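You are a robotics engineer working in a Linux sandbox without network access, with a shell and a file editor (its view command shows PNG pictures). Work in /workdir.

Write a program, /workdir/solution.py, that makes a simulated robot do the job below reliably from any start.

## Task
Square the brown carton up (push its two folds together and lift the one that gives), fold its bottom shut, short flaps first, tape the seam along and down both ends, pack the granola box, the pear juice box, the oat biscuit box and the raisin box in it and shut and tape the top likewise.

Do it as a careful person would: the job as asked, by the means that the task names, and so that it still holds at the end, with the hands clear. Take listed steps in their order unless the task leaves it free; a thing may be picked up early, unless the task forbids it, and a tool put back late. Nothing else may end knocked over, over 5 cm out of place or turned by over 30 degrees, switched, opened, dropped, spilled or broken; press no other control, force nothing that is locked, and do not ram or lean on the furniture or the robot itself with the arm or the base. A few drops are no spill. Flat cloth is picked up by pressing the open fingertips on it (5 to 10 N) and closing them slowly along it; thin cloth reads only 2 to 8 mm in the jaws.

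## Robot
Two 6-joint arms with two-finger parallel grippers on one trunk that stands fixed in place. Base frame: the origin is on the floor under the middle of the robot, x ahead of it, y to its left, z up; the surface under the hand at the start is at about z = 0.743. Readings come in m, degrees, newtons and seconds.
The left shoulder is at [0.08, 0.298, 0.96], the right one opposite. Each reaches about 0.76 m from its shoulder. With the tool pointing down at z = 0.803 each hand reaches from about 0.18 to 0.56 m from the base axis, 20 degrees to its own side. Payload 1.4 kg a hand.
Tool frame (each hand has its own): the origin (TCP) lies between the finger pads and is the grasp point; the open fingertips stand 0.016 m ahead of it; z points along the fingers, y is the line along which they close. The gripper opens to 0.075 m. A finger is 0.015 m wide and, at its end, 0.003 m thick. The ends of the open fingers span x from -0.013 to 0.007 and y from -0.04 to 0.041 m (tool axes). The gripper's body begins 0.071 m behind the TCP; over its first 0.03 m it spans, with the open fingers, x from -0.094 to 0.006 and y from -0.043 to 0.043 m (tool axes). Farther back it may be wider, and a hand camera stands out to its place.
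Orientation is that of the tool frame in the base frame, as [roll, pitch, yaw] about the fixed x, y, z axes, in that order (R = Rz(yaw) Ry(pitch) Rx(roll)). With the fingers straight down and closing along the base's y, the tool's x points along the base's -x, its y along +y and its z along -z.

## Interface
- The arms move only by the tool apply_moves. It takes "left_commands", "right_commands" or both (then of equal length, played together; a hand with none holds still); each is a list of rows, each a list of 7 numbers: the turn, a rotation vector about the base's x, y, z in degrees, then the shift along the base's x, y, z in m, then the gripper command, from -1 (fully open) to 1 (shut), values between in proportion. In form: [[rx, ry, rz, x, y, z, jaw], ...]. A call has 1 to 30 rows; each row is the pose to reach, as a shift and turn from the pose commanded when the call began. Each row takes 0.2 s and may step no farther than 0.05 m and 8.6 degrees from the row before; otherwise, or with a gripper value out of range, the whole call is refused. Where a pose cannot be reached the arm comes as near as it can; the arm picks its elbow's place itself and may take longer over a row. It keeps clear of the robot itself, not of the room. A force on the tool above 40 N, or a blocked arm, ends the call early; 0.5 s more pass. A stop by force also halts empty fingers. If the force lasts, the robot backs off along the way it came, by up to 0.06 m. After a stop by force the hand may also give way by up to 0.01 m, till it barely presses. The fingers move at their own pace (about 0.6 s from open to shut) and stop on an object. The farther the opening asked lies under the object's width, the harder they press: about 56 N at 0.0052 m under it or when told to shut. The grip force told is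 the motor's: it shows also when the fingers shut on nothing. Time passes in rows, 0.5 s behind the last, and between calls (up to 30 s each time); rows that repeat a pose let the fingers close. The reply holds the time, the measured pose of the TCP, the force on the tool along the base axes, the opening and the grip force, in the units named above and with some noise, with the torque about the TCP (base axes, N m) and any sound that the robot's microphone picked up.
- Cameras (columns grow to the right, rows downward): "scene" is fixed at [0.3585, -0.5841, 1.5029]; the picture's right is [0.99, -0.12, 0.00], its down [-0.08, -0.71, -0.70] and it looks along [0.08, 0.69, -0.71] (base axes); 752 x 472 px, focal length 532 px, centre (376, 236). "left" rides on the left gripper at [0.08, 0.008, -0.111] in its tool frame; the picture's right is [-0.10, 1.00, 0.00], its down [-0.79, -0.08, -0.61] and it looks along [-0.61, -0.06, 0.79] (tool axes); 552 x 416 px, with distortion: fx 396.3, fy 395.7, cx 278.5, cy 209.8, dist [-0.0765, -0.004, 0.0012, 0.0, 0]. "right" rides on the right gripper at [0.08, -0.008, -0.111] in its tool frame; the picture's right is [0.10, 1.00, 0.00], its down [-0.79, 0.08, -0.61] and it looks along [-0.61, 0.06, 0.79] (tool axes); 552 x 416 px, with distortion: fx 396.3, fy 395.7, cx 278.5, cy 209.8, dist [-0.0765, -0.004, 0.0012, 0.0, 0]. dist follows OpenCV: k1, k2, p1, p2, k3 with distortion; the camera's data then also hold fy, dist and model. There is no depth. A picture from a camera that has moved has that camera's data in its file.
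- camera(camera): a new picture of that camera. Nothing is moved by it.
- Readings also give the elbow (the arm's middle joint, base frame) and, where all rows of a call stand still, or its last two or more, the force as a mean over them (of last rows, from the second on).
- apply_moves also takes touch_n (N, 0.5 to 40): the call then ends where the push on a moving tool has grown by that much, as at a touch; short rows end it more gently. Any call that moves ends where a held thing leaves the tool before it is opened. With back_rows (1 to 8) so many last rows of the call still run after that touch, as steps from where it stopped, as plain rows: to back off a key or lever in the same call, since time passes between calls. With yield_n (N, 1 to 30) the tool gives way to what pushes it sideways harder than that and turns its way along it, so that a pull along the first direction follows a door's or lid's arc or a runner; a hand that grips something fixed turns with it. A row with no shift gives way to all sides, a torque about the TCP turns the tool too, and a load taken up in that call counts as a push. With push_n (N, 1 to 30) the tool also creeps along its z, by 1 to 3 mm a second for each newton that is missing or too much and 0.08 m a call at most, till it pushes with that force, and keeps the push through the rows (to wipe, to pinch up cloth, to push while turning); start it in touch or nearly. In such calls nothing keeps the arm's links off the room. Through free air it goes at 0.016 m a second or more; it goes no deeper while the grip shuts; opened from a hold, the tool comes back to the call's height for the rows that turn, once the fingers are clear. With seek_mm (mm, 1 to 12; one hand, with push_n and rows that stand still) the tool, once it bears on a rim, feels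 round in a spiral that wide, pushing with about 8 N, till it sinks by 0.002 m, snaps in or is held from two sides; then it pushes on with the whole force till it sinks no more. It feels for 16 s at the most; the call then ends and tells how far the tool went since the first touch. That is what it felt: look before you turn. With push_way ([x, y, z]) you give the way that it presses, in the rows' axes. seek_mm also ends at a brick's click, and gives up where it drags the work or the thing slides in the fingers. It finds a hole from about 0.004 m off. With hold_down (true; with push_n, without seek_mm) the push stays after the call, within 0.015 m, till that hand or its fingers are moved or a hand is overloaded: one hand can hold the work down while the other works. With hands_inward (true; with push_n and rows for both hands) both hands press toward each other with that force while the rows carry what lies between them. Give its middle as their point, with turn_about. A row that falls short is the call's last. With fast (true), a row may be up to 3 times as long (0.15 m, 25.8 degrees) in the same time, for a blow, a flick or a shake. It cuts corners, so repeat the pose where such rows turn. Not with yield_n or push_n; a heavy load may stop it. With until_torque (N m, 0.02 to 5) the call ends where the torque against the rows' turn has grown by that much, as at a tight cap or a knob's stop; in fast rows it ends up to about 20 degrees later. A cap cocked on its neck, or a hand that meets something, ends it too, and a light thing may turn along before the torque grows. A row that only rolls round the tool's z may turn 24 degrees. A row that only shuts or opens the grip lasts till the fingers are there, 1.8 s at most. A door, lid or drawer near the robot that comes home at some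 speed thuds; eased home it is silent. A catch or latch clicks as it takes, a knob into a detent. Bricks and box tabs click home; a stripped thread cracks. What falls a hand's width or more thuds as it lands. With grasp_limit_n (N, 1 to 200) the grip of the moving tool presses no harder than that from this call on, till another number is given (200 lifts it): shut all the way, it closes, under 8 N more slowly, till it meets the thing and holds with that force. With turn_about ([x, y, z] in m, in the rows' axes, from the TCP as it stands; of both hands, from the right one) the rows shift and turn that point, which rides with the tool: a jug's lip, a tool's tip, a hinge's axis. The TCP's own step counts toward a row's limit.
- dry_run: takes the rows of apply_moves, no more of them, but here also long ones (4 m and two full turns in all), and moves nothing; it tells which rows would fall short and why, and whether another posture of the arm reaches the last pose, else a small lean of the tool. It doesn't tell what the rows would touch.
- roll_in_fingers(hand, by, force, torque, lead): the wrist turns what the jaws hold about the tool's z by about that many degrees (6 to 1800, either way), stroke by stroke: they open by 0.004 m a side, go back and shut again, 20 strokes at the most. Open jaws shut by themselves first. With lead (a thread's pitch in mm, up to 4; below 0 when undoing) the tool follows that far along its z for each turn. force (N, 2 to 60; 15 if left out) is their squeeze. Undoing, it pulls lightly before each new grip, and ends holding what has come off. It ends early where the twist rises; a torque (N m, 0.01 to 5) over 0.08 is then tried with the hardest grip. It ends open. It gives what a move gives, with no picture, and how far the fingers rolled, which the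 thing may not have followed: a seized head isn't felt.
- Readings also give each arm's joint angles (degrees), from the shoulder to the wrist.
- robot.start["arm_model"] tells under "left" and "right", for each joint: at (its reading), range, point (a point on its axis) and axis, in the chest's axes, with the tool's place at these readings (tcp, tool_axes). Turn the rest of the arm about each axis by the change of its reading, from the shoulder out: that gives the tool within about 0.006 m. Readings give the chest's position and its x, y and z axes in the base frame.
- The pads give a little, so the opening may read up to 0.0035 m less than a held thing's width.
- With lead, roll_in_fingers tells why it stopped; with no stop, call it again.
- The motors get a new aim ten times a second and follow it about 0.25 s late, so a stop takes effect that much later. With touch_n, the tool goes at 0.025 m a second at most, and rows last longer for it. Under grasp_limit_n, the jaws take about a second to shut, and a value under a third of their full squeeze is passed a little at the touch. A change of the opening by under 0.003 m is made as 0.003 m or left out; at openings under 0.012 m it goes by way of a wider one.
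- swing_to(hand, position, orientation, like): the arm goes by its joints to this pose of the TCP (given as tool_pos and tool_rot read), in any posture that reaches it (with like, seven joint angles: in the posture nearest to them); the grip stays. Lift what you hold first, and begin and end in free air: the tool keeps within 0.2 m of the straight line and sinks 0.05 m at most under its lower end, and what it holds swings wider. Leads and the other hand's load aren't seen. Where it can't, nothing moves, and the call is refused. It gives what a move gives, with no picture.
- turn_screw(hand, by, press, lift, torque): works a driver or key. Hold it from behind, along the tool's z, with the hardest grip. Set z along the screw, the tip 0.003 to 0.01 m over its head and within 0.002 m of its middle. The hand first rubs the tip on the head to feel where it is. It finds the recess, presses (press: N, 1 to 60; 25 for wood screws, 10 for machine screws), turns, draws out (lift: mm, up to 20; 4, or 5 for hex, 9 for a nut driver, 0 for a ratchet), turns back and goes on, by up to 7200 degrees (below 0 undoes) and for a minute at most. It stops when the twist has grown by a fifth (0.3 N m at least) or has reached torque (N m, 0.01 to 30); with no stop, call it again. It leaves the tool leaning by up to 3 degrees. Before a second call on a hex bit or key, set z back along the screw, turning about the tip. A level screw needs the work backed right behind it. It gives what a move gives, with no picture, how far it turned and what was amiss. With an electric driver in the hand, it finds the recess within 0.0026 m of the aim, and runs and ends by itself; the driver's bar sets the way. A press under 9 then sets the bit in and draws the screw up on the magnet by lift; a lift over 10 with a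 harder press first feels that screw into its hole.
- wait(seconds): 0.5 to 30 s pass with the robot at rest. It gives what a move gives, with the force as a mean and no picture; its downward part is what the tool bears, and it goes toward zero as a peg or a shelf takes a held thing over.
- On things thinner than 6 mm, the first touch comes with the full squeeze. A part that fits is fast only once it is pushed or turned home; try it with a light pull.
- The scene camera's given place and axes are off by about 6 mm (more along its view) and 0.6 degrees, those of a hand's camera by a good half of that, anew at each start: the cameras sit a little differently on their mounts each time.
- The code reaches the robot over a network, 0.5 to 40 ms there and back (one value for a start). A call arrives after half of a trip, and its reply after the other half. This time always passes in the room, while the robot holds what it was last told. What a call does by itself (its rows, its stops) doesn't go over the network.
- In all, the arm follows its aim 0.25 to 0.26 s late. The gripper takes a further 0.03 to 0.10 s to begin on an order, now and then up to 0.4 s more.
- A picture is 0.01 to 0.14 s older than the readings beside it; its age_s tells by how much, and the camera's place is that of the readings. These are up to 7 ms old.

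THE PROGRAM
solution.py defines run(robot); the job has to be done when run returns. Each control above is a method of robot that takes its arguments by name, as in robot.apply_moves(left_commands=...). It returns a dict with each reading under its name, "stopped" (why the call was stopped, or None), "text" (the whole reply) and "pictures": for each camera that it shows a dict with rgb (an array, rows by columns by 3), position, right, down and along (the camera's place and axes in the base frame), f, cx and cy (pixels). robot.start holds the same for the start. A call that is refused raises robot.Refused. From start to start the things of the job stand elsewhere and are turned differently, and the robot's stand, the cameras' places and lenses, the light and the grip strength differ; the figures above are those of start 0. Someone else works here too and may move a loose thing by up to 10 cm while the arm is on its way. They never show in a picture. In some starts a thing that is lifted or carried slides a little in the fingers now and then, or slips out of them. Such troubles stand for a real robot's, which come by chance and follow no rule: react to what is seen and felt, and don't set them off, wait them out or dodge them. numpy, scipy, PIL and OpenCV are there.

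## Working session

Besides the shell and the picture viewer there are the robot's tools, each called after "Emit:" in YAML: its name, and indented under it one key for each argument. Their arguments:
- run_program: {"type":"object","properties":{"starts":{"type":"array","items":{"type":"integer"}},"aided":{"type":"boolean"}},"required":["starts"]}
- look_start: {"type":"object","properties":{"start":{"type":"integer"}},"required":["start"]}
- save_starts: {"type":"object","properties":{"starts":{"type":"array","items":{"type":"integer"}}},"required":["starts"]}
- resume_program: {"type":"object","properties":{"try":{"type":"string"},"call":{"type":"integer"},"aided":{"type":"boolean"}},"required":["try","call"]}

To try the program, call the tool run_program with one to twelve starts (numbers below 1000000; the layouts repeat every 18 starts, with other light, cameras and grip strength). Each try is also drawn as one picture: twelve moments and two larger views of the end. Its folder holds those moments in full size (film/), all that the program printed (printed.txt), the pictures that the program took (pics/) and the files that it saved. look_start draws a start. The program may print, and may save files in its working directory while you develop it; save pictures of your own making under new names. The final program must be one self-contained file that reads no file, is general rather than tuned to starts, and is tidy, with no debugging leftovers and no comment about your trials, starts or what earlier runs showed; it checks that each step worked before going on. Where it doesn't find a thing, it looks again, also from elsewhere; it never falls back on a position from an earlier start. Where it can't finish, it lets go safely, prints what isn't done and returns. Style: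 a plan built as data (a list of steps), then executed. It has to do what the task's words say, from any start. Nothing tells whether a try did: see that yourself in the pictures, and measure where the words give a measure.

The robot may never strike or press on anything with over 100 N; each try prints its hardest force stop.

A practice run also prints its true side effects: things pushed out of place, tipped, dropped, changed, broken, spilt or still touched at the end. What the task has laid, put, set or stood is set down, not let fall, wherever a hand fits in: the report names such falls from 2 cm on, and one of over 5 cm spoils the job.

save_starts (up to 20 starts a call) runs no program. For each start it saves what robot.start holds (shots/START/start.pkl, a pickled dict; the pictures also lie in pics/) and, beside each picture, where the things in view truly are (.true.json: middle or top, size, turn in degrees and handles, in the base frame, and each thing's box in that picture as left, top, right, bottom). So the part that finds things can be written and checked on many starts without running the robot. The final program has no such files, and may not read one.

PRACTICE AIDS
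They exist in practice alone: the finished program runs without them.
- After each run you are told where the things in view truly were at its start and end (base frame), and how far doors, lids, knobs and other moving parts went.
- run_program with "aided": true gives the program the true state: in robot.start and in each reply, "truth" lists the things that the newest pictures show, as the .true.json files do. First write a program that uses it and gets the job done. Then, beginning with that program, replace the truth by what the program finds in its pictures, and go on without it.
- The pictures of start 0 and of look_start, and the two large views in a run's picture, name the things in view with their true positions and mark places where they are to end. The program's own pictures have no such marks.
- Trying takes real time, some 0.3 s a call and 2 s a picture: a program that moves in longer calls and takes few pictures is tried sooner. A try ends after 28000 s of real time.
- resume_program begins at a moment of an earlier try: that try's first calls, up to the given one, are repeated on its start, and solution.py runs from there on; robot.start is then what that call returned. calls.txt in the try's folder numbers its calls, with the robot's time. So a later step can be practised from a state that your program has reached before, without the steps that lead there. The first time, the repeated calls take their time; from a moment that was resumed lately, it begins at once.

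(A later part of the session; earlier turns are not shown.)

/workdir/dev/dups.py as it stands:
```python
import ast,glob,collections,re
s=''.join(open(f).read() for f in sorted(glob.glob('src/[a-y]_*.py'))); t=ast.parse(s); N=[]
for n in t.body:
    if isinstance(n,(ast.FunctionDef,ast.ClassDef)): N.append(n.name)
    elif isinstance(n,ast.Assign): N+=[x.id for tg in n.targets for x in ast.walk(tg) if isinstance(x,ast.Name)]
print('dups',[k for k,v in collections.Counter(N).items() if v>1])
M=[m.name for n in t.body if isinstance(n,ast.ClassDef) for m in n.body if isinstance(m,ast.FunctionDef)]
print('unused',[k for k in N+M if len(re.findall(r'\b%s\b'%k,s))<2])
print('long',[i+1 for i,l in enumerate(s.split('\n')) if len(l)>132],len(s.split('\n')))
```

```bash
cd /workdir; cat src/f_bench.py src/h_square.py
```

```text
# ---------------------------------------------------------------- the bench: what is where

NOMINAL_TABLE = 0.74
CAMERAS = ('left', 'right', 'scene')
# The stops of a look round: where the left and the right arm point, and how far the wrists are bent down.
TOUR = [(50, 45, 85), (20, 15, 85), (-10, -20, 85), (-35, -55, 85), (-60, -85, 85), (15, -55, 62), (-20, -10, 62), (-42, 30, 85)]


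class Bench:
    """The robot, its eyes and what they have found."""

    def __init__(self, api):
        self.robot, self.eyes = Robot(api), Eyes()
        self.things, self.table, self.carton, self.gun_home = {}, None, None, None
        self.z = NOMINAL_TABLE
        self.last_seen = None                      # the carton as the latest pictures showed it
        self.held = {}                             # for a thing in the jaws: the hand and its grasp
        self.packed = {}                           # the boxes in the carton, in the carton's axes
        self.tape_begun = False                    # whether the strip being laid already sticks to the right end

    def imagined(self, *boxes):
        """A copy to try things out on, with no boxes on the table but those given."""
        bench = copy.copy(self)
        bench.robot = copy.copy(self.robot)
        bench.robot.arms = {hand: copy.copy(arm) for hand, arm in self.robot.arms.items()}
        bench.things = {thing.name: thing for thing in (*self.things.values(), *boxes)
                        if thing.name not in BOXES or any(thing is box for box in boxes)}
        return bench

    def loose_boxes(self):
        return sorted((self.things[name] for name in BOXES if name in self.things),
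                      key=lambda box: norm(box.place - ARM_BASE['left']))

    def from_edge(self, points):
        """How far inside the table's outline points lie."""
        return np.min(self.table.size[:2] / 2 - np.abs((points - self.table.centre) @ self.table.R)[..., :2], axis=-1)

    def free_round(self, carton, on_table=True):
        """How far a carton stays from the things on the table and from toppling off it."""
        feet = carton.place + turned(Rz(carton.yaw), direction(np.arange(0, 360, 90)) * vec(0.07, carton.half_extent()[1], 0))
        return min(self.from_edge(feet).min() + 0.01 if on_table else 1.0,
                   distance_to(self.surroundings()[1:], carton.outline() + 0.02 * UP).min())

    def surroundings(self, *without):
        """Blocks for the table and the things on it, apart from the carton."""
        top = Block(vec(0.5, 0, self.z - 0.25), np.eye(3), vec(3, 3, 0.5), touchable=True)
        return [top] + [block for name, thing in self.things.items() if name not in without for block in thing.blocks()]

    def obstacles(self, *without):
        carton = self.carton.blocks() if self.carton else []
        return self.surroundings(*without) + [replace(block, touchable=False) for block in carton]

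    def view(self, camera):
        robot = self.robot
        balls = [np.c_[arm.balls(arm.q)[:2]] for hand, arm in robot.arms.items() if hand != camera]
        hand = (inverse(camera, *robot.reading(camera))[0], robot.opening(camera)) if camera in SIDE else ()
        view = View(camera, robot.picture(camera), np.vstack(balls), *hand)
        view.tones -= self.eyes.white[camera]
        self.eyes.adjust(view)
        return view

    def lookout(self, hand, target, aside=0.0):
        """A pose high above the table from which a hand's camera sees the target past its fingers."""
        azimuth = heading(target - ARM_BASE[hand]) + aside
        arm = self.robot.arms[hand]
        aims = arm.aim_at(really(hand, vec(azimuth, -15, np.arange(72, 114, 3), 85, 0, 0), arm.offsets))
        sight = unit(target - aims.p - aims.R @ CAMERA)
        return aims[np.argmax(np.sum(sight * (aims.R @ vec(-0.48, 0, 0.88)), axis=-1))]

    def resting(self, hand):
        return self.lookout(hand, vec(0.3, 0.65 * SIDE[hand], self.z))

    def tour(self, obstacles):
        """Pictures of the whole table, each time from slightly different places."""
        robot, views, aside = self.robot, [], self.robot.random.uniform(-5, 5)
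        for stop, (*azimuths, wrist) in enumerate(TOUR):
            robot.travel(obstacles, 0.0, **{hand: robot.arms[hand].aim_at(vec(azimuth + aside, -8, 103, wrist, 0, 0))
                                            for hand, azimuth in zip(SIDE, azimuths)})
            views += [self.view(camera) for camera in (SIDE if stop % 4 else CAMERAS)]
        return views

    def survey(self):
        """Look the whole table over, and learn how the cameras and the hands are off."""
        self.eyes = Eyes()
        things, self.table = self.eyes.survey(self.tour(self.obstacles()), self.z)
        missing = [name for name in (FLAT, GUN, *BOXES) if name not in things]
        if missing:
            raise Failed(f'not found: {", ".join(missing)}')
        flat = things.pop(FLAT)
        self.things, self.z, self.gun_home = things, flat.place[2], things[GUN]
        self.carton = self.last_seen = Carton(flat.place, wrap(flat.yaw + 90))
        for hand, arm in self.robot.arms.items():
            arm.offsets = self.eyes.faults[hand][6:]
            arm.start_from(arm.command.p, arm.command.R)

    def fit_carton(self, views, guess, doubt):
        if not guess.flat:
            return guess.fitted(views, doubt, self.eyes.doubt(views))
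        (flat,), fit = self.eyes.fit_things(views, [Thing(FLAT, guess.place, guess.yaw - 90)], doubt[:2])
        return replace(guess, place=flat.place, yaw=flat.yaw + 90), fit

    def glance(self, doubt, guesses=None, flaps=()):
        """Find the carton in pictures taken from where the hands are; the flaps named may stand at any angle."""
        def best(attempts, credit=1.0):
            for attempt in attempts:
                carton, fit = self.fit_carton(views, *attempt)
                results.append((credit * fit.evidence * fit.support, carton, fit))
            return max(results, key=lambda result: result[0])[1:]

        views, results = [self.view(camera) for camera in CAMERAS], []
        guesses = (guesses or [self.carton]) + ([] if self.last_seen.tip == self.carton.tip else [self.last_seen])
        carton, fit = best((guess, doubt) for guess in guesses)
        for guess in {guess.tip: guess for guess in guesses[::-1]}.values():
            if fit.support < (0.62 if carton.flat else 0.5):
                carton, fit = best((replace(guess, place=guess.place + vec(x, y, 0), yaw=guess.yaw + turn), (0.025, 10, *doubt[2:]))
                                   for x, y, turn in itertools.product((-0.07, 0, 0.07), (-0.07, 0, 0.07), (-20, 0, 20)))
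        for name in flaps:
            carton, fit = best([(carton.folded(**{name: angle}), (0.004, 1, 1, 5)) for angle in np.arange(-15.0, 91, 15)], 0.96)
        if fit.support < 0.38:
            raise Failed('the carton does not look as expected')
        self.carton = self.last_seen = replace(carton, place=carton.place * LEVEL + self.z * UP)
        for view, error in zip(views, fit.errors):
            view.correct(error)
        return views, fit

    def look(self, doubt=(0.02, 6, 2, 6), guesses=None, flaps=()):
        """Draw both hands back and find the carton."""
        self.robot.travel(self.obstacles(), FULL_OPENING, **{hand: self.lookout(hand, self.carton.centre) for hand in SIDE})
        return self.glance(doubt, guesses, flaps)

    def spot(self, name, views):
        """Whether a thing is found in some pictures."""
        known = self.things[name]
        for view in views:
            view.ignore(self.carton.panels()[:0 if self.carton.flat else None])
        thing = self.eyes.locate(views, name, self.z, known)
        if thing:
            self.things[name] = Thing(name, thing.place * LEVEL + self.z * UP,
                                      known.yaw + wrap(thing.yaw - known.yaw, 360 if name == GUN else 180))
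        print('   spot', thing is not None, errs_of(self, name))
        return thing is not None

    def search(self, name):
        """Whether a thing is found anywhere on the table."""
        return self.spot(name, self.tour(self.obstacles(name)))


# ---------------------------------------------------------------- squaring the carton and turning it

FOLDING_PLACE, TAPING_PLACE = (0.43, -0.06, 0), (0.43, -0.15, 46)      # x, y and yaw that suit the arms
PADDLE = vec(0.006, 0, 0.012)      # the narrow side of the shut fingertips
RUN_UP = 0.035                     # how far the right hand comes, pushing the carton up to the left one at the last
OUT_OF_SQUARE = 24                 # as much skew as the short flaps take out when they are folded


def at_folds(flat, wall, force=0.0, gap=0.0):
    """Aims at both folds of a carton that lay flat, once its right wall has risen by an angle."""
    R = Rz(flat.yaw)
    left = flat.place + R @ vec(0, 0.207, 0)
    right = flat.place + R @ vec(0, -0.037 - gap - 0.17 * cos(wall), 0.17 * sin(wall))
    push = unit(left - right) * force
    paddle = R @ Rx(max(-25, 8 - 0.35 * wall)) @ Ry(-0.15 * wall) @ slant(0.2 * max(0, wall - 60) - 75, 90)
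    wrist_roll = inverse('right', right - paddle @ PADDLE, paddle)[0][5]
    paddle = paddle @ Rz(np.clip(Q_MAX[5] - 11 - wrist_roll, -0.3 * wall, 0))
    return {'left': Aim(left, R @ slant(-65, 42, -70), -push * LEVEL - 7 * UP),
            'right': Aim(right - 0.006 * UP * min(1, wall / 8), paddle, push - 4 * UP * (wall == 0), PADDLE)}


def spring_open(robot, stages):
    """Push the folds together and lift the right one until the carton gives."""
    def span():
        return norm(robot.place('left') - robot.place('right'))

    robot.follow(stages(*((0, force) for force in np.linspace(0, 8, 14))), step=0.004)
    folds_report('closed')
    at_first = span()
    if at_first < 0.38:
        raise Failed('the fingertips miss the folds')
    for lift, force in ((8, 30), (12, 33), (16, 36)):
        pressing = [(lift, force - less) for less in (20, 10, 5, 2, *[0] * 6)]
        robot.follow(stages(*pressing, (lift + 4, force - 4), (lift + 8, force - 10), (lift + 14, 15), (36, 10)), step=0.012)
        folds_report('raised')
        if span() > at_first + 0.03:
            robot.halt('they no longer push')
        if span() < 0.33:
            raise Failed('a fingertip slips off its fold')
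        if span() < at_first - 0.009:
            return
        print('      no give at', force)
        robot.follow(stages((20, 10), (0, 8)), step=0.012)
    raise Failed('the carton does not give')


def raise_walls(bench, flat):
    """Bring the lying carton's short walls upright, with the left fingertip as a stop at its lower fold."""
    robot, leftward = bench.robot, flat.R[:, 1]
    begin = 0 if bench.carton.flat else max(0, 80 + bench.carton.skew)
    rise = land_on_table(bench, at_folds(flat, begin, gap=RUN_UP))
    folds_report('landed')

    def stages(*schedule):
        return [{hand: aim.shifted(rise[hand] * (hand == 'left' or wall == 0), aim.force)
                 for hand, aim in at_folds(flat, wall, force).items()} for wall, force in schedule]

    if begin < 25:
        spring_open(robot, stages)
    else:
        robot.follow(stages((begin, 3)), step=0.005)
    bench.carton = replace(flat.moved(0.085 * leftward), skew=10.0)
    robot.follow(stages(*((wall, 10 - 0.06 * wall) for wall in np.linspace(max(begin, 42), 100, 7))), step=0.012)
    robot.move(left=[robot.aim('left').shifted(away * leftward + up * UP) for away, up in ((0.02, 0.01), (0.05, 0.07), (0.15, 0.18))])


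def set_creases(bench, flat):
    """Push the right wall well past upright and hold it there, so that it springs back to square."""
    robot, leftward = bench.robot, flat.R[:, 1]

    def paddle(wall, slide=0.025, force=ZERO):
        return replace(at_folds(flat.moved(slide * leftward), wall)['right'], force=force)

    robot.move(right=[paddle(105 + 35 * k ** 1.2, 0.04 * k - 0.015, -7 * UP) for k in np.linspace(0, 1, 5)], step=0.012, rest=25)
    bench.carton = replace(flat.moved(0.15 * leftward), skew=0.0)
    robot.move(right=[paddle(wall) for wall in np.linspace(135, 70, 5)], step=0.01)
    robot.move(right=robot.aim('right').shifted(0.03 * UP - 0.05 * leftward))


def flattened(carton):
    """Where a lying carton would be if it fell flat and were pushed a little to the left."""
    return replace(carton.moved((0.012 - WIDTH / 2 * (1 + sin(carton.skew))) * carton.R[:, 1]), skew=FOLDED_FLAT)


def room_to_square(bench, carton):
    flat, leftward = flattened(carton), carton.R[:, 1]
    tube = replace(flat.moved(0.15 * leftward), skew=0.0)
    stages = [at_folds(flat, 0, gap=RUN_UP), *(at_folds(flat, wall) for wall in (0, 50, 100, 140))]
    spare = min(*(bench.robot.comfort(hand, [(stage[hand].shifted(-0.01 * UP), bench.surroundings()[1:]) for stage in stages], 0.0)[0]
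                  for hand in SIDE), bench.free_round(flat.moved(0.09 * leftward), on_table=False), bench.free_round(tube))
    return spare if spare < 0 else min(spare, max(room_to_stand(bench, tube), 0.002))


def square_up(bench):
    if bench.carton.flat:
        bring_carton(bench, (0.45, -0.2, 0), room_to_square)
    if bench.carton.skew < -OUT_OF_SQUARE:
        flat = flattened(bench.carton)
        raise_walls(bench, flat)
        set_creases(bench, flat)
        bench.look((0.02, 6, 6, 2), [replace(bench.carton, skew=skew) for skew in (0.0, -15.0)] + [flat])
    if bench.carton.skew < -OUT_OF_SQUARE:
        raise Failed('the carton springs back')


def pinch_flap(bench, hand, before, pinch):
    robot = bench.robot
    robot.travel(bench.obstacles(), 0.05, **{OTHER[hand]: bench.resting(OTHER[hand]), hand: before})
    robot.settle(hand)
    robot.move(step=0.015, **{hand: pinch})
    robot.grip(**{hand: 0.0})
    if not 0.001 < robot.opening(hand) < 0.01:
        robot.grip(**{hand: 0.05})
        raise Failed('the flap is not between the fingers')


def on_far_flap(carton, hand, pitch, out=0.0):
    """A hand's aim for pinching the far long flap; its fingers are pitched as if the carton were."""
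    side = SIDE[hand]
    return Aim(carton.at(WIDTH / 2, -0.06 * side, HEIGHT / 2 + FLAP - 0.022 + out),
               Rz(carton.yaw) @ Ry(pitch) @ Rx(30 * side) @ Rz(90 * side), point=ZERO)


def raising(hand, lying, standing):
    """A hand's aims for standing the carton up: before the pinch, along the arc, down, and after it."""
    start, end, z = on_far_flap(lying, hand, 103), on_far_flap(standing, hand, 169), lying.place[2]
    aims = [on_far_flap(lying, hand, 110, 0.05).shifted(0.008 * UP)]
    for k in np.linspace(0, 1, 9):
        p = (start.p + (end.p - 0.027 * standing.R[:, 0] - start.p) * k * k) * LEVEL
        aims.append(replace(start.toward(end, k), p=p + (z + (end.p[2] - z) * sin(70 * k) + (start.p[2] - z) * cos(70 * k)) * UP))
    return aims + [end.shifted(-0.007 * standing.R[:, 0]),
                   on_far_flap(standing, hand, 160).shifted(standing.R @ vec(-0.027, 0.05 * SIDE[hand], 0.06))]


def plan_raising(bench, lying):
    """The room to spare, the hand that stands the carton up, and where: as near as may be to where it is folded."""
    nearest, best = replace(lying.moved(-0.03 * direction(lying.yaw)), tip=0.0), (-1.0, None, None)
    for share, (hand, x, y) in itertools.product((1, 0.5, 0), (('right', 0.41, -0.07), ('left', 0.38, 0.01))):
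        standing = nearest.toward(replace(nearest, place=vec(x, y, bench.z), yaw=0.0), share, share)
        other = bench.robot.arms[OTHER[hand]].solve(bench.resting(OTHER[hand]))
        stages = [(aim, bench.surroundings(), other) for aim in raising(hand, lying, standing)[::2]]
        spare = min(bench.free_round(standing), bench.free_round(replace(lying.toward(standing, 0.4, 0.4), tip=lying.tip)) + 0.005,
                    bench.robot.comfort(hand, stages, 0.05)[0])
        best = max(best, (spare, hand, standing), key=lambda option: option[0])
        if spare > 0.016:
            break
    return best


def room_to_stand(bench, lying):
    return plan_raising(bench, lying)[0]


def stand_up(bench):
    """Lift the lying carton by its upper flap until it stands with that end up."""
    robot = bench.robot
    if bench.carton.tip:
        bring_carton(bench, (bench.carton.place[0], -0.07, 0), room_to_stand)
        _, hand, standing = plan_raising(bench, bench.carton)
        before, pinch, *arc, down, after = raising(hand, bench.carton, standing)
        pinch_flap(bench, hand, before, pinch)
        robot.relax(hand)
        bench.carton = standing
        robot.move(turn=5, step=0.02, rest=0, **{hand: arc})
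        robot.move(step=0.008, rest=2, **{hand: down})
        robot.grip(**{hand: 0.05})
        robot.move(**{hand: after})
        bench.look()
    if bench.carton.tip:
        raise Failed('the carton still lies on its side')
```

```bash
cd /workdir; cat src/i_fold.py src/j_handle.py
```

```text
# ---------------------------------------------------------------- folding the flaps

BENT, CREASED = 14, 40            # least angles at which a flap rests once it has been bent, and folded right down


def against_flap(carton, name, tool, angle, radius=0.074, force=0.0, gap=0.0):
    """A tool's aim on a flap that stands at an angle; the tool's own p shifts it along the crease."""
    spot, normal = carton.on_flap(name, angle, radius)
    return tool.shifted(spot + (0.002 + gap) * normal, -force * normal)


def fold_against(bench, hand, name, tool, brace):
    """Fold a flap, pushing harder where it sticks, while the other hand takes up the push at the aim `brace`."""
    robot, carton, other = bench.robot, bench.carton, OTHER[hand]
    crease, outward = carton.on_flap(name, 0, 0)
    angle, radius, force, slid = carton.flaps[name], 0.069, 4.5, ZERO
    for _ in range(15):
        aim = against_flap(carton, name, tool, angle + 10 + angle / 12, radius, force)
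        robot.move(step=0.008, **{hand: aim.shifted(slid, aim.force), other: replace(brace, force=brace.force - aim.force * LEVEL)})
        slid = ((robot.place(other) - brace.p) @ outward) * outward
        tip = robot.place(hand) - crease - slid
        gained = angle_of(tip[2], -tip @ outward) - angle
        angle, force = angle + gained, np.clip(force + (8 - gained) / 4, 4, 11)
        wanted = np.interp(angle, (32, 52), (0.071, 0.06))
        radius = np.clip(radius + 0.7 * (wanted - math.hypot(tip[2], tip @ outward)), 0.046, 0.08)
        peek(bench, 'scene', 'left'); tips(bench, angle, force, radius * 1000)
        if angle > 56:
            bench.carton = carton.moved(slid).folded(**{name: 50.0})
            return bench.carton
    raise Failed(f'the {name} flap does not fold')


def flap_pinch(bench, name, path, left_as):
    """The room to spare, the hand, and its aims for pinching a flap: before, along a path of the carton, and after."""
    lean, along, roll = combinations(range(-70, 71, 10), (-0.6, -0.36, -0.12, 0.12, 0.36, 0.6), (0, 180))
    options, tests = [], []
    for carton, radius in ((path[0], 0.115), *((carton, 0.073) for carton in path), (left_as, 0.115)):
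        spot, normal = carton.on_flap(name, carton.flaps[name], radius)
        _, out, half, _ = carton.wall(name)
        aims = Aim(spot - CARD / 2 * normal + along[:, None] * (carton.R @ half),
                   carton.R @ Rz(heading(out) - 90) @ Rx(carton.flaps[name]) @ Ry(180 - lean) @ Rz(roll), point=ZERO)
        tests.append((aims, bench.surroundings() + carton.blocks()))
    for hand in SIDE:
        spare = bench.robot.comfort(hand, tests, 0.03)
        merit = np.minimum(spare, 0.015) - np.abs(along) / 200 - np.abs(lean) / 30000
        options.append((merit.max(), spare[merit.argmax()], hand, [aims[merit.argmax()] for aims, _ in tests]))
    return max(options, key=lambda option: option[0])[1:]


def crease_pinch(bench, carton, name):
    carton = replace(carton.shut() if name in LONG_FLAPS else carton, skew=0.0)
    return flap_pinch(bench, name, [carton.folded(**{name: angle}) for angle in np.linspace(0, 50, 5)], carton.folded(**{name: 25}))


def carry_by_flap(bench, goal):
    """Move the standing carton by a long flap, as it shears between two fingertips while both its ends are open."""
    robot, start = bench.robot, bench.carton
    for share, name in itertools.product((1, 0.5, 0.25), LONG_FLAPS):
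        end = start.toward(goal, share, share)
        raised = [start.toward(end, k, k).moved(0.008 * UP) for k in (0, 0.5, 1)]
        spare, hand, (before, pinch, *way, after) = flap_pinch(bench, name, [start, *raised, end], end)
        if spare > HOLDABLE:
            pinch_flap(bench, hand, before, pinch)
            bench.carton = end
            robot.move(step=0.012, turn=4, rest=2, **{hand: way})
            peek(bench, 'scene', hand)
            robot.grip(**{hand: 0.04})
            robot.move(**{hand: after})
            bench.look()
            return
    raise Failed('there is no way to carry the carton')


def astride(carton, hand, roll):
    """An open hand astride the near long flap: its inner finger meets a short flap, the outer one, as it rolls, the long."""
    side = SIDE[hand]
    return Aim((roll / 4200 - 0.053) * carton.R[:, 0], carton.R @ slant(-68 * side, 21 + roll / 14, -roll * side),
               point=vec(-0.003, side * (FULL_OPENING / 2 + 0.002), 0.014))


def against_short_flaps(carton, roll, *where, **how):
    return {hand: against_flap(carton, hand, astride(carton, hand, roll), *where, **how) for hand in SIDE}


def room_for_short_flaps(bench, carton):
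    marks = [(15, 0, 0.074, 0, 0.04), (15, 0, 0.01, 0, 0.012), (15, 80), (15, 108, 0.05), (85, 114, 0.05), (85, 95, 0.05)]
    stages = [against_short_flaps(carton, *mark) for mark in marks]
    stages[-1] = each(stages[-1], lambda aim: aim.shifted(-0.1 * aim.R[:, 2]))
    return min(bench.robot.comfort(hand, [(stage[hand], bench.surroundings()) for stage in stages], FULL_OPENING)[0]
               for hand in SIDE) - 0.015


def break_crease(bench, name, usual):
    """Bend a flap for the first time. It is pinched, as the push that this takes would slip off or shear the carton."""
    robot = bench.robot
    bring_carton(bench, usual, lambda scene, carton: crease_pinch(scene, carton, name)[0] + 0.005)
    _, hand, (before, *arc, after) = crease_pinch(bench, bench.carton, name)
    pinch_flap(bench, hand, before, arc[0])
    robot.move(step=0.01, turn=5, rest=10, **{hand: arc[1:]})
    peek(bench, 'scene', hand); tips(bench)
    bench.carton = bench.carton.folded(**{name: 25.0})
    robot.move(rest=0, **{hand: arc[3:1:-1]})
    robot.grip(**{hand: 0.04})
    robot.move(**{hand: after})
    bench.look((0.015, 5, 4, 8), flaps=[name])
    if bench.carton.flaps[name] < BENT:
        raise Failed(f'the {name} flap does not bend')


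def fold_short_flaps(bench):
    """Fold both short flaps in; then roll the hands, so that the near long flap comes over and keeps them down."""
    robot = bench.robot
    for name in SIDE:
        if bench.carton.flaps[name] < BENT:
            break_crease(bench, name, FOLDING_PLACE)
    bring_carton(bench, FOLDING_PLACE, room_for_short_flaps)
    robot.travel(bench.obstacles(), FULL_OPENING, **against_short_flaps(bench.carton, 15, 0, gap=0.04))
    both = functools.partial(against_short_flaps, bench.carton)
    robot.settle(*SIDE)
    robot.move(rest=0, **both(15, 0, 0.07, gap=0.012))
    peek(bench, 'scene', 'left')
    robot.follow([both(15, angle, 0.068 - angle / 5000, min(6, angle / 7 - 2.5)) for angle in range(18, 109, 18)], step=0.01)
    peek(bench, 'scene', 'left'); tips(bench)
    robot.follow([both(roll, angle, 0.049, 7) for roll, angle in ((40, 108), (70, 110), (85, 114))], step=0.01, turn=5)
    robot.grip(left=0.04, right=0.04)
    robot.wait(2.5)
    peek(bench, 'scene', 'left', 'right')
    robot.grip(left=FULL_OPENING, right=FULL_OPENING)
    robot.follow([both(85, 95, 0.05), each(both(85, 95, 0.05), lambda aim: aim.shifted(-0.1 * aim.R[:, 2]))], step=0.012)
    bench.carton = bench.carton.folded(left=86.0, right=86.0, near=28.0)
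    bench.look((0.015, 5, 2, 10), flaps=WALLS)
    if min(bench.carton.flaps[hand] for hand in SIDE) < 70:
        raise Failed('the short flaps do not stay down')


def long_flap_tools(bench, carton):
    """The room to spare and each hand's posture: shut left fingertips on the far side, open right ones on the near.

    The upper right finger pushes the near flap down, and the lower one ends up in front of the near wall.
    """
    swivel, dip, roll = combinations(range(-75, 76, 15), range(15, 66, 10), range(-90, 91, 30))
    aside, steep = combinations(range(-20, 21, 10), (52, 58, 64))
    choices = {'left': (Aim(ZERO, slant(carton.yaw + 180 + swivel, dip, roll)), np.abs(swivel) + np.abs(dip - 35)),
               'right': (Aim(ZERO, slant(carton.yaw + aside, steep, 90), point=TIP + 0.039 * EY), np.abs(aside) + np.abs(steep - 58))}
    tools, least, other = {}, 1.0, None
    for hand, name in (('right', 'near'), ('left', 'far')):
        candidates, awkward = choices[hand]
        tests = [(against_flap(carton, name, candidates, angle, radius),
                  bench.surroundings() + carton.folded(near=angle, far=angle).blocks(), other)
                 for angle, radius in ((0, 0.0 if hand == 'left' else 0.074), (0, 0.074), (50, 0.074), (90, 0.06))]
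        spare = bench.robot.comfort(hand, tests, FULL_OPENING * (hand == 'right'))
        best = np.argmax(np.minimum(spare, 1.5 * ENOUGH) - awkward / 30000)
        tools[hand], least, other = candidates[best], min(least, spare[best]), bench.robot.arms[hand].joints(tests[-1][0][best])[0]
    return least, tools


def room_to_close(bench, carton):
    spare = room_to_tape(bench, carton)
    return spare if spare < 0 else min(spare, long_flap_tools(bench, carton)[0])


def press_long_flaps(bench, names):
    """Fold the near long flap right down and, if it is named too, the far one while the near one is held."""
    robot, flaps = bench.robot, bench.carton.flaps
    tools = long_flap_tools(bench, bench.carton)[1]

    def near(*where, **how):
        return against_flap(bench.carton, 'near', tools['right'], *where, **how)

    def far(*where, **how):
        return against_flap(bench.carton, 'far', tools['left'], *where, **how)

    robot.grip(left=0.0, right=FULL_OPENING)
    robot.travel(bench.obstacles(), left=far(0, 0, gap=0.03), right=near(flaps['near'], gap=0.03))
    robot.move(step=0.012, left=far(0, 0, gap=0.01), right=near(flaps['near'], gap=0.012))
    robot.settle(*SIDE)
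    fold_against(bench, 'right', 'near', tools['right'], far(0, 0))
    robot.move(step=0.008, rest=0, right=near(90, 0.049, 10), left=far(0, 0, gap=0.006))
    robot.move(step=0.015, rest=0, right=near(90, 0.064, 10), left=far(0, 0.02, gap=0.015))
    pressing = {'right': functools.partial(near, radius=0.058)}
    if 'far' in names:
        robot.move(step=0.015, left=far(flaps['far'], gap=0.012))
        robot.settle('left')
        peek(bench, 'scene', 'left'); tips(bench)
        fold_against(bench, 'left', 'far', tools['left'], robot.aim('right'))
        robot.move(step=0.008, left=far(90, 0.066, 9), right=near(90, 0.06, 9))
        pressing['left'] = functools.partial(far, radius=0.068)
    robot.wait(2.5)
    peek(bench, 'scene', 'left', 'right'); tips(bench)
    robot.relax(*SIDE)
    robot.follow([each(pressing, lambda aim_at: aim_at(angle)) for angle in range(90, 10, -15)])
    bench.carton = bench.carton.folded(left=88.0, right=88.0)
    bench.look((0.015, 5, 2, 8), flaps=names)
    if min(bench.carton.flaps[name] for name in names) < CREASED:
        raise Failed('a long flap springs back')


def fold_long_flaps(bench):
    """The near long flap goes first, as it keeps the short ones out of the way of the far one."""
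    bring_carton(bench, TAPING_PLACE, room_to_close)
    if bench.carton.flaps['far'] < BENT:
        press_long_flaps(bench, ['near'])
        break_crease(bench, 'far', TAPING_PLACE)
    press_long_flaps(bench, LONG_FLAPS)


# ---------------------------------------------------------------- picking things up and putting them down

@dataclass
class Grasp:
    """The tool's pose in the frame of the thing that it holds."""
    p: np.ndarray
    R: np.ndarray

    def __getitem__(self, index):
        return Grasp(self.p[index], self.R[index])

    def on(self, place, yaw):
        return Aim(place + turned(Rz(yaw), self.p), Rz(yaw) @ self.R, point=ZERO)

    def in_tool(self, point):
        return (point - self.p) @ self.R


def jaws_for(name):
    """How wide the jaws read on a thing, how far they open for it and how hard they may press."""
    if name == GUN:
        return HANDLE_SIZE[1], 0.06, 200
    return SIZE[name][1] - 0.003, FULL_OPENING, 12


def load_of(name, grasp):
    """A held thing's weight, its centre of mass and the balls that cover it, in the tool frame."""
    if name == GUN:
        balls = [(ROLL, 0.06, 0.015), (ROLLER + vec(-0.016, 0.01, 0), 0.034, 0.04),
                 (HANDLE - 0.04 * EX, 0.025, 0.02), (HANDLE + 0.01 * EX, 0.025, 0.02)]
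        weight, middle = 3.5, vec(0.02, 0, ROLL[2])
    else:
        length, width, height = SIZE[name]
        balls = [(vec(x * (length - height), y * (width - height), height) / 2, height / 2 + 0.002, 0.025)
                 for x in (-1, 0, 1) for y in (-1, 1)]
        weight, middle = 0.8, height / 2 * UP
    return weight, grasp.in_tool(middle), [(*grasp.in_tool(centre), radius, leeway) for centre, radius, leeway in balls]


def lifted(aim):
    return aim.shifted(0.055 * UP - 0.01 * aim.R[..., 2])


def ease_of(bench, hand, thing, grasp):
    """The room to spare for taking a thing with a grasp, or for putting it down."""
    aim, obstacles = grasp.on(thing.place, thing.yaw), bench.obstacles(thing.name)
    return bench.robot.comfort(hand, [(aim, obstacles), (lifted(aim), obstacles)], jaws_for(thing.name)[1])


def hover_over(bench, hand, aim):
    """A pose near a grasp from which the hand's camera looks down on what is to be grasped."""
    rise, back, lean = combinations((0.07, 0.1, 0.13, 0.17, 0.21), np.arange(12) * 0.03, range(-30, 51, 10))
    aims = Aim(aim.p + rise[:, None] * UP + back[:, None] * unit(aim.R[:, 0] * LEVEL), aim.R @ Ry(lean), point=ZERO)
    sight = unit(aim.p - aims.p - aims.R @ CAMERA)
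    poor = norm(sight - aims.R @ vec(-0.5, 0, 0.866)) + np.maximum(sight[:, 2] + 0.75, 0)
    spare = bench.robot.comfort(hand, [(aims, bench.obstacles())], FULL_OPENING)
    merit = np.minimum(spare, ENOUGH) + 10 * np.minimum(spare, 0.008)
    return aims[np.argmax(merit - 0.03 * poor - 0.05 * np.abs(rise - 0.1) - 0.02 * back)]


def look_at(bench, hand, name, aim=None):
    """Find a thing from close by; where it is not in sight, search for it."""
    place = bench.things[name].place
    aim = aim or Aim(place + 0.03 * UP, slant(heading(place - ARM_BASE[hand]), 60))
    poses = {OTHER[hand]: bench.resting(OTHER[hand]), hand: hover_over(bench, hand, aim)}
    bench.robot.travel(bench.obstacles(), jaws_for(name)[1], **poses)
    if not bench.spot(name, [bench.view(hand), bench.view('scene')]):
        if not bench.search(name):
            raise Failed(f'the {name} is not found')
        bench.robot.travel(bench.obstacles(), jaws_for(name)[1], **poses)


def still_there(bench, thing):
    """Make sure that a thing which a hand is about to touch was last seen where the plan has it."""
    seen = bench.things[thing.name]
    if norm(seen.place - thing.place) > 0.024 or abs(seen.yaw - thing.yaw) > 10:
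        raise Failed(f'the {thing.name} has been moved')
    return seen


def sits_in_jaws(bench, hand, name):
    return abs(bench.robot.opening(hand) - jaws_for(name)[0]) < 0.005


def let_go(bench, name, opening=None):
    hand, _ = bench.held.pop(name)
    bench.robot.arms[hand].carry()
    bench.robot.grip(**{hand: opening or jaws_for(name)[1]})


def pick_up(bench, hand, name, grasp):
    """Look at a thing closely, take it with a grasp and lift it off the table."""
    robot, thing = bench.robot, bench.things[name]
    _, opening, squeeze = jaws_for(name)
    look_at(bench, hand, name, grasp.on(thing.place, thing.yaw))
    thing = still_there(bench, thing)
    aim = grasp.on(thing.place, thing.yaw)
    robot.travel(bench.obstacles(name), **{hand: lifted(aim)})
    robot.settle(hand)
    bench.spot(name, [bench.view(hand), bench.view('scene')])
    still_there(bench, thing)
    robot.move(step=0.005, touch=20, **{hand: aim})
    robot.grip(squeeze, **{hand: 0.0})
    if not sits_in_jaws(bench, hand, name):
        robot.grip(**{hand: opening})
        raise Failed(f'the {name} does not sit in the jaws')
    robot.arms[hand].carry(*load_of(name, grasp))
    bench.held[name] = hand, grasp
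    robot.move(step=0.02, **{hand: lifted(aim)})


def lower(robot, hand, down):
    """Lower a held thing toward an aim until something bears it."""
    above = robot.aim(hand)
    for share in np.linspace(0, 1, above.rows_to(down, 0.013, 90) + 1)[1:]:
        robot.move(step=0.007, **{hand: above.toward(down, share)})
        if (robot.place(hand) - robot.aim(hand).p)[2] > 0.012:
            return


def put_down(bench, hand, grasp, goal):
    """Set the held thing down as `goal` and let it go."""
    robot, aim = bench.robot, grasp.on(goal.place, goal.yaw)
    robot.travel(bench.obstacles(goal.name), pace=0.7, **{hand: lifted(aim)})
    robot.settle(hand)
    robot.move(step=0.008, rest=2, **{hand: aim.shifted(-0.002 * UP)})
    bench.things[goal.name] = goal
    let_go(bench, goal.name)
    robot.move(**{hand: lifted(aim)})
```

```bash
cd /workdir; cat src/m_station.py src/n_pack.py; cat dev/p.py; python3 dev/dups.py
```

```text
# ---------------------------------------------------------------- making room for a piece of work

SEARCHED = (-5, 4.1), (-5, 6.1), (-3, 3.1)         # how many steps in x, y and yaw a station may lie from the usual one


def choose_station(bench, usual, room_for, stuck, step=1.0):
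    """Where a piece of work is best done, and a test for whether a box hinders it there.

    usual is the (x, y, yaw) that suits the arms; room_for(bench, carton) gives the room that the work has to spare;
    stuck names the boxes for which there is no other place.
    """
    carton, bare = bench.carton, bench.imagined(*(bench.things[name] for name in stuck))

    def hinders(station, spare, box, *others):
        gaps = [distance_to(box.blocks(), carton.toward(station, k, k).outline() + 0.02 * UP).min() for k in np.linspace(0, 1, 5)]
        return (min(gaps) < min(0.02, gaps[0] - 0.002)
                or room_for(bench.imagined(box, *others), station) < min(0.8 * spare, 0.012))

    options = [(0.08 + math.hypot(x, y) + (abs(turn) + turn ** 2 / 10) / 400,
                replace(carton, place=vec(usual[0] + x, usual[1] + y, bench.z), yaw=usual[2] + turn))
               for x, y, turn in vec(*combinations(*(np.arange(*span, step) for span in SEARCHED))) * (0.03, 0.04, 10)]
    least, best = math.inf, None
    for cost, station in [(0.0, carton)] + sorted(options, key=lambda option: option[0]):
        if cost > least or (free := bare.free_round(station) + 0.01 * (station is carton)) < 0.012:
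            continue
        spare = room_for(bare, station)
        cost += 2500 * max(0.0, 0.018 - spare) ** 2 + 10 * max(0.0, 0.02 - free)
        if spare > 0 and cost < least:
            test = functools.partial(hinders, station, spare)
            cost += 100 * max(0.0, HOLDABLE - two_tip_hold(bare, [station], 90)[0]) * (station is not carton)
            cost += sum(0.4 if box.name in stuck else 0.07 for box in filter(test, bench.loose_boxes()))
            if cost < least:
                least, best = cost, (station, test)
    if least > 0.7 and step == 1:
        return choose_station(bench, usual, room_for, stuck, 0.5)
    if best is None:
        raise Failed('there is no place on the table for this work')
    return best


def clear_station(bench, usual, room_for, stuck=()):
    """Choose where to do a piece of work, and clear away the boxes that hinder it there.

    Boxes on the right go at once, while the carton is flat: later it would shut them off from the left hand.
    """
    def harmless(box):
        return box.name in stuck or not hinders(box, *staying)

    def also_on_the_left(box):
        return box.place[1] > 0.07 and not hinders(box, *staying)

    (station, hinders), staying = choose_station(bench, usual, room_for, stuck), []
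    for name in [box.name for box in sorted(bench.loose_boxes(), key=hinders)]:
        wishes = [also_on_the_left] * bench.carton.flat + [harmless]
        if not any(suits(bench.things[name]) or move_box(bench, name, suits) for suits in wishes):
            return clear_station(bench, usual, room_for, (*stuck, name))
        staying.append(bench.things[name])
    return station


def bring_carton(bench, usual, room_for):
    """Bring the carton to where a piece of work can be done."""
    station = clear_station(bench, usual, room_for)
    for shifts in itertools.count():
        near = miss_between(bench.carton, station) < 0.03
        if room_for(bench, bench.carton) > (0.0 if near or shifts > 3 else 0.012) and (near or shifts):
            return
        if shifts > 4:
            raise Failed('the carton does not get to where there is room')
        (carry_by_flap if bench.carton.shears else shift_carton)(bench, station)


# ---------------------------------------------------------------- turning the carton over and packing it

def pivot_hold(bench, carton):
    """The room to spare and the hands' aims for tipping the carton on by 90 degrees.

    It hangs between two shut fingertips, off its middle so that its weight helps. Only nearly level fingers hold it.
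    """
    shares = np.linspace(0, 1, 9)
    path = [replace(carton, place=carton.place + 0.02 * sin(180 * k) * UP, tip=carton.tip + 90 * k) for k in shares]
    x, z = (0.066, 0.0) if carton.tip < -90 else (0.01, 0.042)
    cone, dip, roll = combinations(range(-20, 36, 5), (0, 8), range(-90, 31, 30))
    stages, least = [{} for _ in path], min(map(bench.free_round, (path[0], path[-1])))
    for hand, side in SIDE.items():
        aims = [Aim(c.at(x, side * (LENGTH + CARD) / 2, z),
                    slant(c.yaw - side * (90 - cone), dip, -side * (roll + min(60, 120 * k))), -side * c.R[:, 1])
                for c, k in zip(path, shares)]
        tests = aims[::2] + [aim.shifted(-0.03 * aim.force) for aim in (aims[0], aims[-1])]
        spare = bench.robot.comfort(hand, [(aim, bench.surroundings()) for aim in tests], 0.0) - sum(map(slips, aims))
        best = np.argmax(np.minimum(spare, ENOUGH) - (np.abs(cone) + dip) / 30000)
        least = min(least, spare[best])
        for stage, aim in zip(stages, aims):
            stage[hand] = aim[best]
    return least, stages


def turn_over(bench):
    """Turn the carton from its open end onto its taped bottom."""
    robot = bench.robot
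    if not bench.carton.based:
        bench.carton = bench.last_seen = Carton(bench.carton.place, bench.carton.yaw, tip=-180.0, skew=0.0, based=True)
    while bench.carton.tip < 0:
        bring_carton(bench, (0.44, -0.04, 0), lambda *case: pivot_hold(*case)[0])
        start, stages = bench.carton, pivot_hold(bench, bench.carton)[1]
        robot.travel(bench.obstacles(), 0.0, **each(stages[0], lambda aim: aim.shifted(-0.03 * aim.force)))
        robot.settle(*SIDE)
        held = [each(stage, lambda aim: replace(aim, force=9 * aim.force)) for stage in stages]
        robot.follow([stages[0], held[0]], step=0.005, rest=2)
        robot.follow(held[1:-1], step=0.015, turn=6, rest=0)
        bench.carton = replace(start, tip=start.tip + 90)
        robot.follow(held[-1:], step=0.005, rest=2)
        peek(bench, 'scene')
        robot.follow([stages[-1], each(stages[-1], lambda aim: aim.shifted(-0.03 * aim.force))], step=0.012)
        bench.look()
        if bench.carton.tip == start.tip:
            raise Failed('the carton has not turned')


SLOTS = [(1, -1), (-1, -1), (1, 1), (-1, 1)]          # the corners of the carton's floor, in the order of filling
SWINGS = (0, -12, -24)                                # how the hand may lean across the carton as it comes in


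def in_slot(name, slot):
    """A box in a corner of the carton, in the carton's axes."""
    row, end = slot
    return Thing(name, vec(0.005 + 0.037 * row, end * (SIZE[name][0] / 2 + 0.011), 1.5 * CARD - HEIGHT / 2), 90 * end)


def on_table(carton, packed):
    return Thing(packed.name, carton.at(*packed.place), carton.yaw + packed.yaw)


def way_in(carton, box, grasp, swing):
    """Aims that lower a box down the middle of the carton and then bring it into its corner, tilted a little."""
    x, y, _ = box.place
    tilt, aims = 1 if x < 0 else -18, []
    for across, back, rise, lean in ((0, 0.012, HEIGHT + FLAP + 0.02, swing), (0, 0.01, 0.13, swing / 2 - 4),
                                     (0, 0.006, 0.06, -9), (x, 0.003, 0.05, tilt), (x, 0, 0.026 * abs(sin(tilt)), tilt)):
        R = carton.R @ Ry(lean) @ Rz(box.yaw)
        place = carton.at(across, y - np.sign(y) * back, box.place[2] + rise)
        aims.append(Aim(place + turned(R, grasp.p), R @ grasp.R, point=ZERO))
    return aims


def ease_of_packing(bench, carton, box):
    """The room to spare on the way in, for each swing and each grasp."""
    inside = carton.blocks(solid=False) + [replace(on_table(carton, other).blocks()[0], touchable=True)
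                                           for other in bench.packed.values()]
    return np.array([bench.robot.comfort('left', [(aim, inside) for aim in way_in(carton, box, box_grasps(box.name), swing)], 0.06)
                     for swing in SWINGS])


def room_to_pack(bench, carton):
    bench, spare = bench.imagined(), []
    for slot in SLOTS[len(bench.packed):]:
        box = in_slot(BOXES[0], slot)
        spare.append(ease_of_packing(bench, carton, box).max())
        bench.packed = {**bench.packed, slot: box}
        if spare[-1] < 0:
            break
    return 2 * min(spare)


def note_packed(bench, name):
    bench.packed[name] = in_slot(name, SLOTS[len(bench.packed)])
    del bench.things[name]


def pack_a_box(bench):
    """Pack whichever box is the easiest to take."""
    robot = bench.robot
    if not bench.loose_boxes():
        return
    bring_carton(bench, (0.41, -0.03, -40), room_to_pack)
    carton, slot = bench.carton, SLOTS[len(bench.packed)]
    inside = {box.name: ease_of_packing(bench, carton, in_slot(box.name, slot)) for box in bench.loose_boxes()}

    def best_grasp(*boxes):
        ways = [way for box in boxes for way in both_ways(box)]
        spare = np.array([np.minimum(ease_of_grasps(bench, way), inside[way.name]) for way in ways])
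        awkward = (np.abs(SWINGS)[:, None] + np.abs(BOX_LEAN - 30) - 400 * BOX_OFFSET) / 30000
        way, swing, grasp = np.unravel_index(np.argmax(spare - awkward), spare.shape)
        return (ways[way], box_grasps(ways[way].name)[grasp], SWINGS[swing]) if spare.max() > 0.003 else None

    if not (best_grasp(*bench.loose_boxes()) or any(move_box(bench, name, best_grasp) for name in inside)):
        shift_carton(bench, carton.moved(-0.15 * bench.table.R[:, 1]))
        move_box(bench, bench.loose_boxes()[0].name, lambda moved: moved.place[1] > 0.14)
        raise Failed('the carton was in the way of a box')
    box, grasp, swing = best_grasp(*bench.loose_boxes())
    bench.things[box.name] = box
    pick_up(bench, 'left', box.name, grasp)
    way = way_in(carton, in_slot(box.name, slot), grasp, swing)
    robot.travel(bench.surroundings(box.name) + carton.blocks(solid=False), pace=0.8, left=way[0])
    robot.settle('left')
    peek(bench, 'scene', 'left')
    robot.move(step=0.015, turn=4, left=way[1:-1])
    robot.settle('left')
    lower(robot, 'left', way[-1])
    peek(bench, 'scene', 'left'); print('     ', box.name, grasp.p, to_rotvec(grasp.R), swing, (robot.place('left') - way[-1].p) @ carton.R * 1000)
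    if norm(robot.place('left') - robot.aim('left').p) > 0.03:
        raise Failed(f'the {box.name} does not get down into the carton')
    let_go(bench, box.name, SIZE[box.name][1] + 0.009)
    note_packed(bench, box.name)
    robot.move(step=0.02, left=way[-2::-1])
    peek(bench, 'left'); packed_report(bench)
    bench.look()
dups []
unused []
long [397, 1282, 1425, 1450, 1677, 2199, 2424] 2531
```

```bash
cd /workdir; rm -rf src_dbg; cp -r src src_dbg; grep -n "peek\|tips(\|_report\|print(\|errs_of" src/*.py | grep -v "fingertips" | cut -c1-150; sed -n 120,200p dev/harness.py; cat ed.py; awk 'length>135{print FILENAME":"FNR": "length}' src/*.py
```

```text
src/d_things.py:240:            print('   locate', name, len(guesses), round(fit.support, 2), round(fit.evidence))
src/e_carton.py:98:    def footprint(self):
src/f_bench.py:142:        print('   spot', thing is not None, errs_of(self, name))
src/g_shift.py:102:        print('      lag', *[(v * 1000).round() for v in lag.values()])
src/h_square.py:30:    folds_report('closed')
src/h_square.py:37:        folds_report('raised')
src/h_square.py:44:        print('      no give at', force)
src/h_square.py:54:    folds_report('landed')
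src/i_fold.py:28:        peek(bench, 'scene', 'left'); tips(bench, angle, force, radius * 1000)
src/i_fold.py:68:            peek(bench, 'scene', hand)
src/i_fold.py:102:    peek(bench, 'scene', hand); tips(bench)
src/i_fold.py:123:    peek(bench, 'scene', 'left')
src/i_fold.py:125:    peek(bench, 'scene', 'left'); tips(bench)
src/i_fold.py:129:    peek(bench, 'scene', 'left', 'right')
src/i_fold.py:186:        peek(bench, 'scene', 'left'); tips(bench)
src/i_fold.py:191:    peek(bench, 'scene', 'left', 'right'); tips(bench)
src/k_tape.py:58:        print('      sight %.2f' % match.max(), x.ravel()[match.argmax()], z.ravel()[match.argmax()])
src/k_tape.py:74:        roller_report(self, mark, miss)
src/k_tape.py:119:    others = bench.surroundings(GUN)[1:] + [bench.carton.footprint()]
src/k_tape.py:180:    print('      contrast', *(contrast * 100).round().astype(int))
src/l_boxes.py:25:    others = bench.surroundings(box.name)[1:] + [bench.carton.footprint()]
src/n_pack.py:43:        peek(bench, 'scene')
src/n_pack.py:126:    peek(bench, 'scene', 'left')
src/n_pack.py:130:    peek(bench, 'scene', 'left'); print('     ', box.name, grasp.p, to_rotvec(grasp.R), swing, (robot.place('left') - way[-1].p) @ c
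src/n_pack.py:136:    peek(bench, 'left'); packed_report(bench)
src/y_plan.py:30:    over_opening = carton and carton.based and not carton.tip and carton.footprint().distance(robot.place('left')) < 0.03
src/y_plan.py:79:        print(f'{what}: {mishap}')
src/y_plan.py:98:            print('Not done:', '; '.join(what for what, _ in PLAN[i:-1]))

def folds_report(what):
    B=_B; r=B.robot; c=B.carton
    if r.api.fake: return
    B.view('scene'); B.view('left'); T=r.api.now; R=Rz(c.yaw); f=T.get('brown carton'); o=truth_of(T,c)
    print('    ',what,'#%d'%len(r.api.pics),' | '.join('%s %s F %s'%(h[0],((r.place(h)-c.place)@R*1000).round(),(felt(r,h)@R).round()) for h in SIDE),'span %.0f'%(1000*norm(r.place('left')-r.place('right'))),
          'true',((o['p']-c.place)@R*1000).round() if 'p' in o else '?','%.0f'%(o.get('yaw',np.nan)-c.yaw),o.get('wall'))
def packed_report(B):
    T=B.robot.api.now
    print('     packed:',*['%s %s yaw %.0f tilt %s |'%(n[:4],((vec(*T[n]['centre'])-B.carton.centre)@B.carton.R*1000).round(),wrap(T[n]['yaw']-B.carton.yaw-90,180),T[n].get('tilt')) for n in B.packed if n in T])

def traced(name,say,after=False):
    f=globals()[name]
    def g(*a,**k):
        if not after: print('  >',name,say(*a))
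        r=f(*a,**k)
        if after: print('  >',name,say(r,*a))
        return r
    globals()[name]=g
_at=lambda t:'(%.2f %.2f %.0f)'%(*t.place[:2],t.yaw)
_gr=lambda g:'off %.3f dip %.0f'%(g.p[0],np.degrees(np.arcsin(-g.R[2,2])))
traced('choose_station',lambda r,B,u,f,s,*_:'%s -> %s spare %.3f %s'%(_at(B.carton),_at(r[0]),f(B.imagined(),r[0]),s or ''),True)
traced('plan_shift',lambda r,B,g:'%s -> %s'%(_at(B.carton),_at(r[1][-1])),True)
traced('drag',lambda B,b,h,a,*r:'%s %s -> %s %s z %s nx %.2f'%(b.name,_at(B.things[b.name]),_at(b),h,a.R[:,2].round(2),a.R[2,0]))
traced('pick_up',lambda B,h,n,g:'%s %s %s'%(n,_at(B.things[n]),_gr(g)))
traced('pinch_flap',lambda B,h,b,p:'%s at %s z %s x %s'%(h,((p.p-B.carton.centre)@B.carton.R*1000).round(),(p.R[:,2]@B.carton.R).round(2),(p.R[:,0]@B.carton.R).round(2)))
traced('put_down',lambda B,h,g,t:_at(t))
_recover=recover
def recover(B):
    a=B.robot.api; k=sum(n.startswith('fail') for n,*_ in a.log)+1
    mark(B,'fail%d'%k); _recover(B); mark(B,'rec%d'%k)
import glob
def sub(f,a,b):
    f=glob.glob('/workdir/src/%s_*'%f)[0] if len(f)==1 else f
    s=open(f).read(); assert s.count(a)==1,(f,s.count(a),a); open(f,'w').write(s.replace(a,b))
def redef(f,head,new):
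    """replace the def/class that starts with `head` (incl. its indentation) by new"""
    f=glob.glob('/workdir/src/%s_*'%f)[0] if len(f)==1 else f
    L=open(f).read().split('\n'); I=[i for i,l in enumerate(L) if l.startswith(head)]; assert len(I)==1,(f,head,I); i=I[0]; d=len(head)-len(head.lstrip()); j=i+1
    while j<len(L) and (not L[j].strip() or len(L[j])-len(L[j].lstrip())>d): j+=1
    while not L[j-1].strip(): j-=1
    open(f,'w').write('\n'.join(L[:i]+new.strip('\n').split('\n')+L[j:]))
src/b_arm.py:279: 138
src/n_pack.py:130: 147
```

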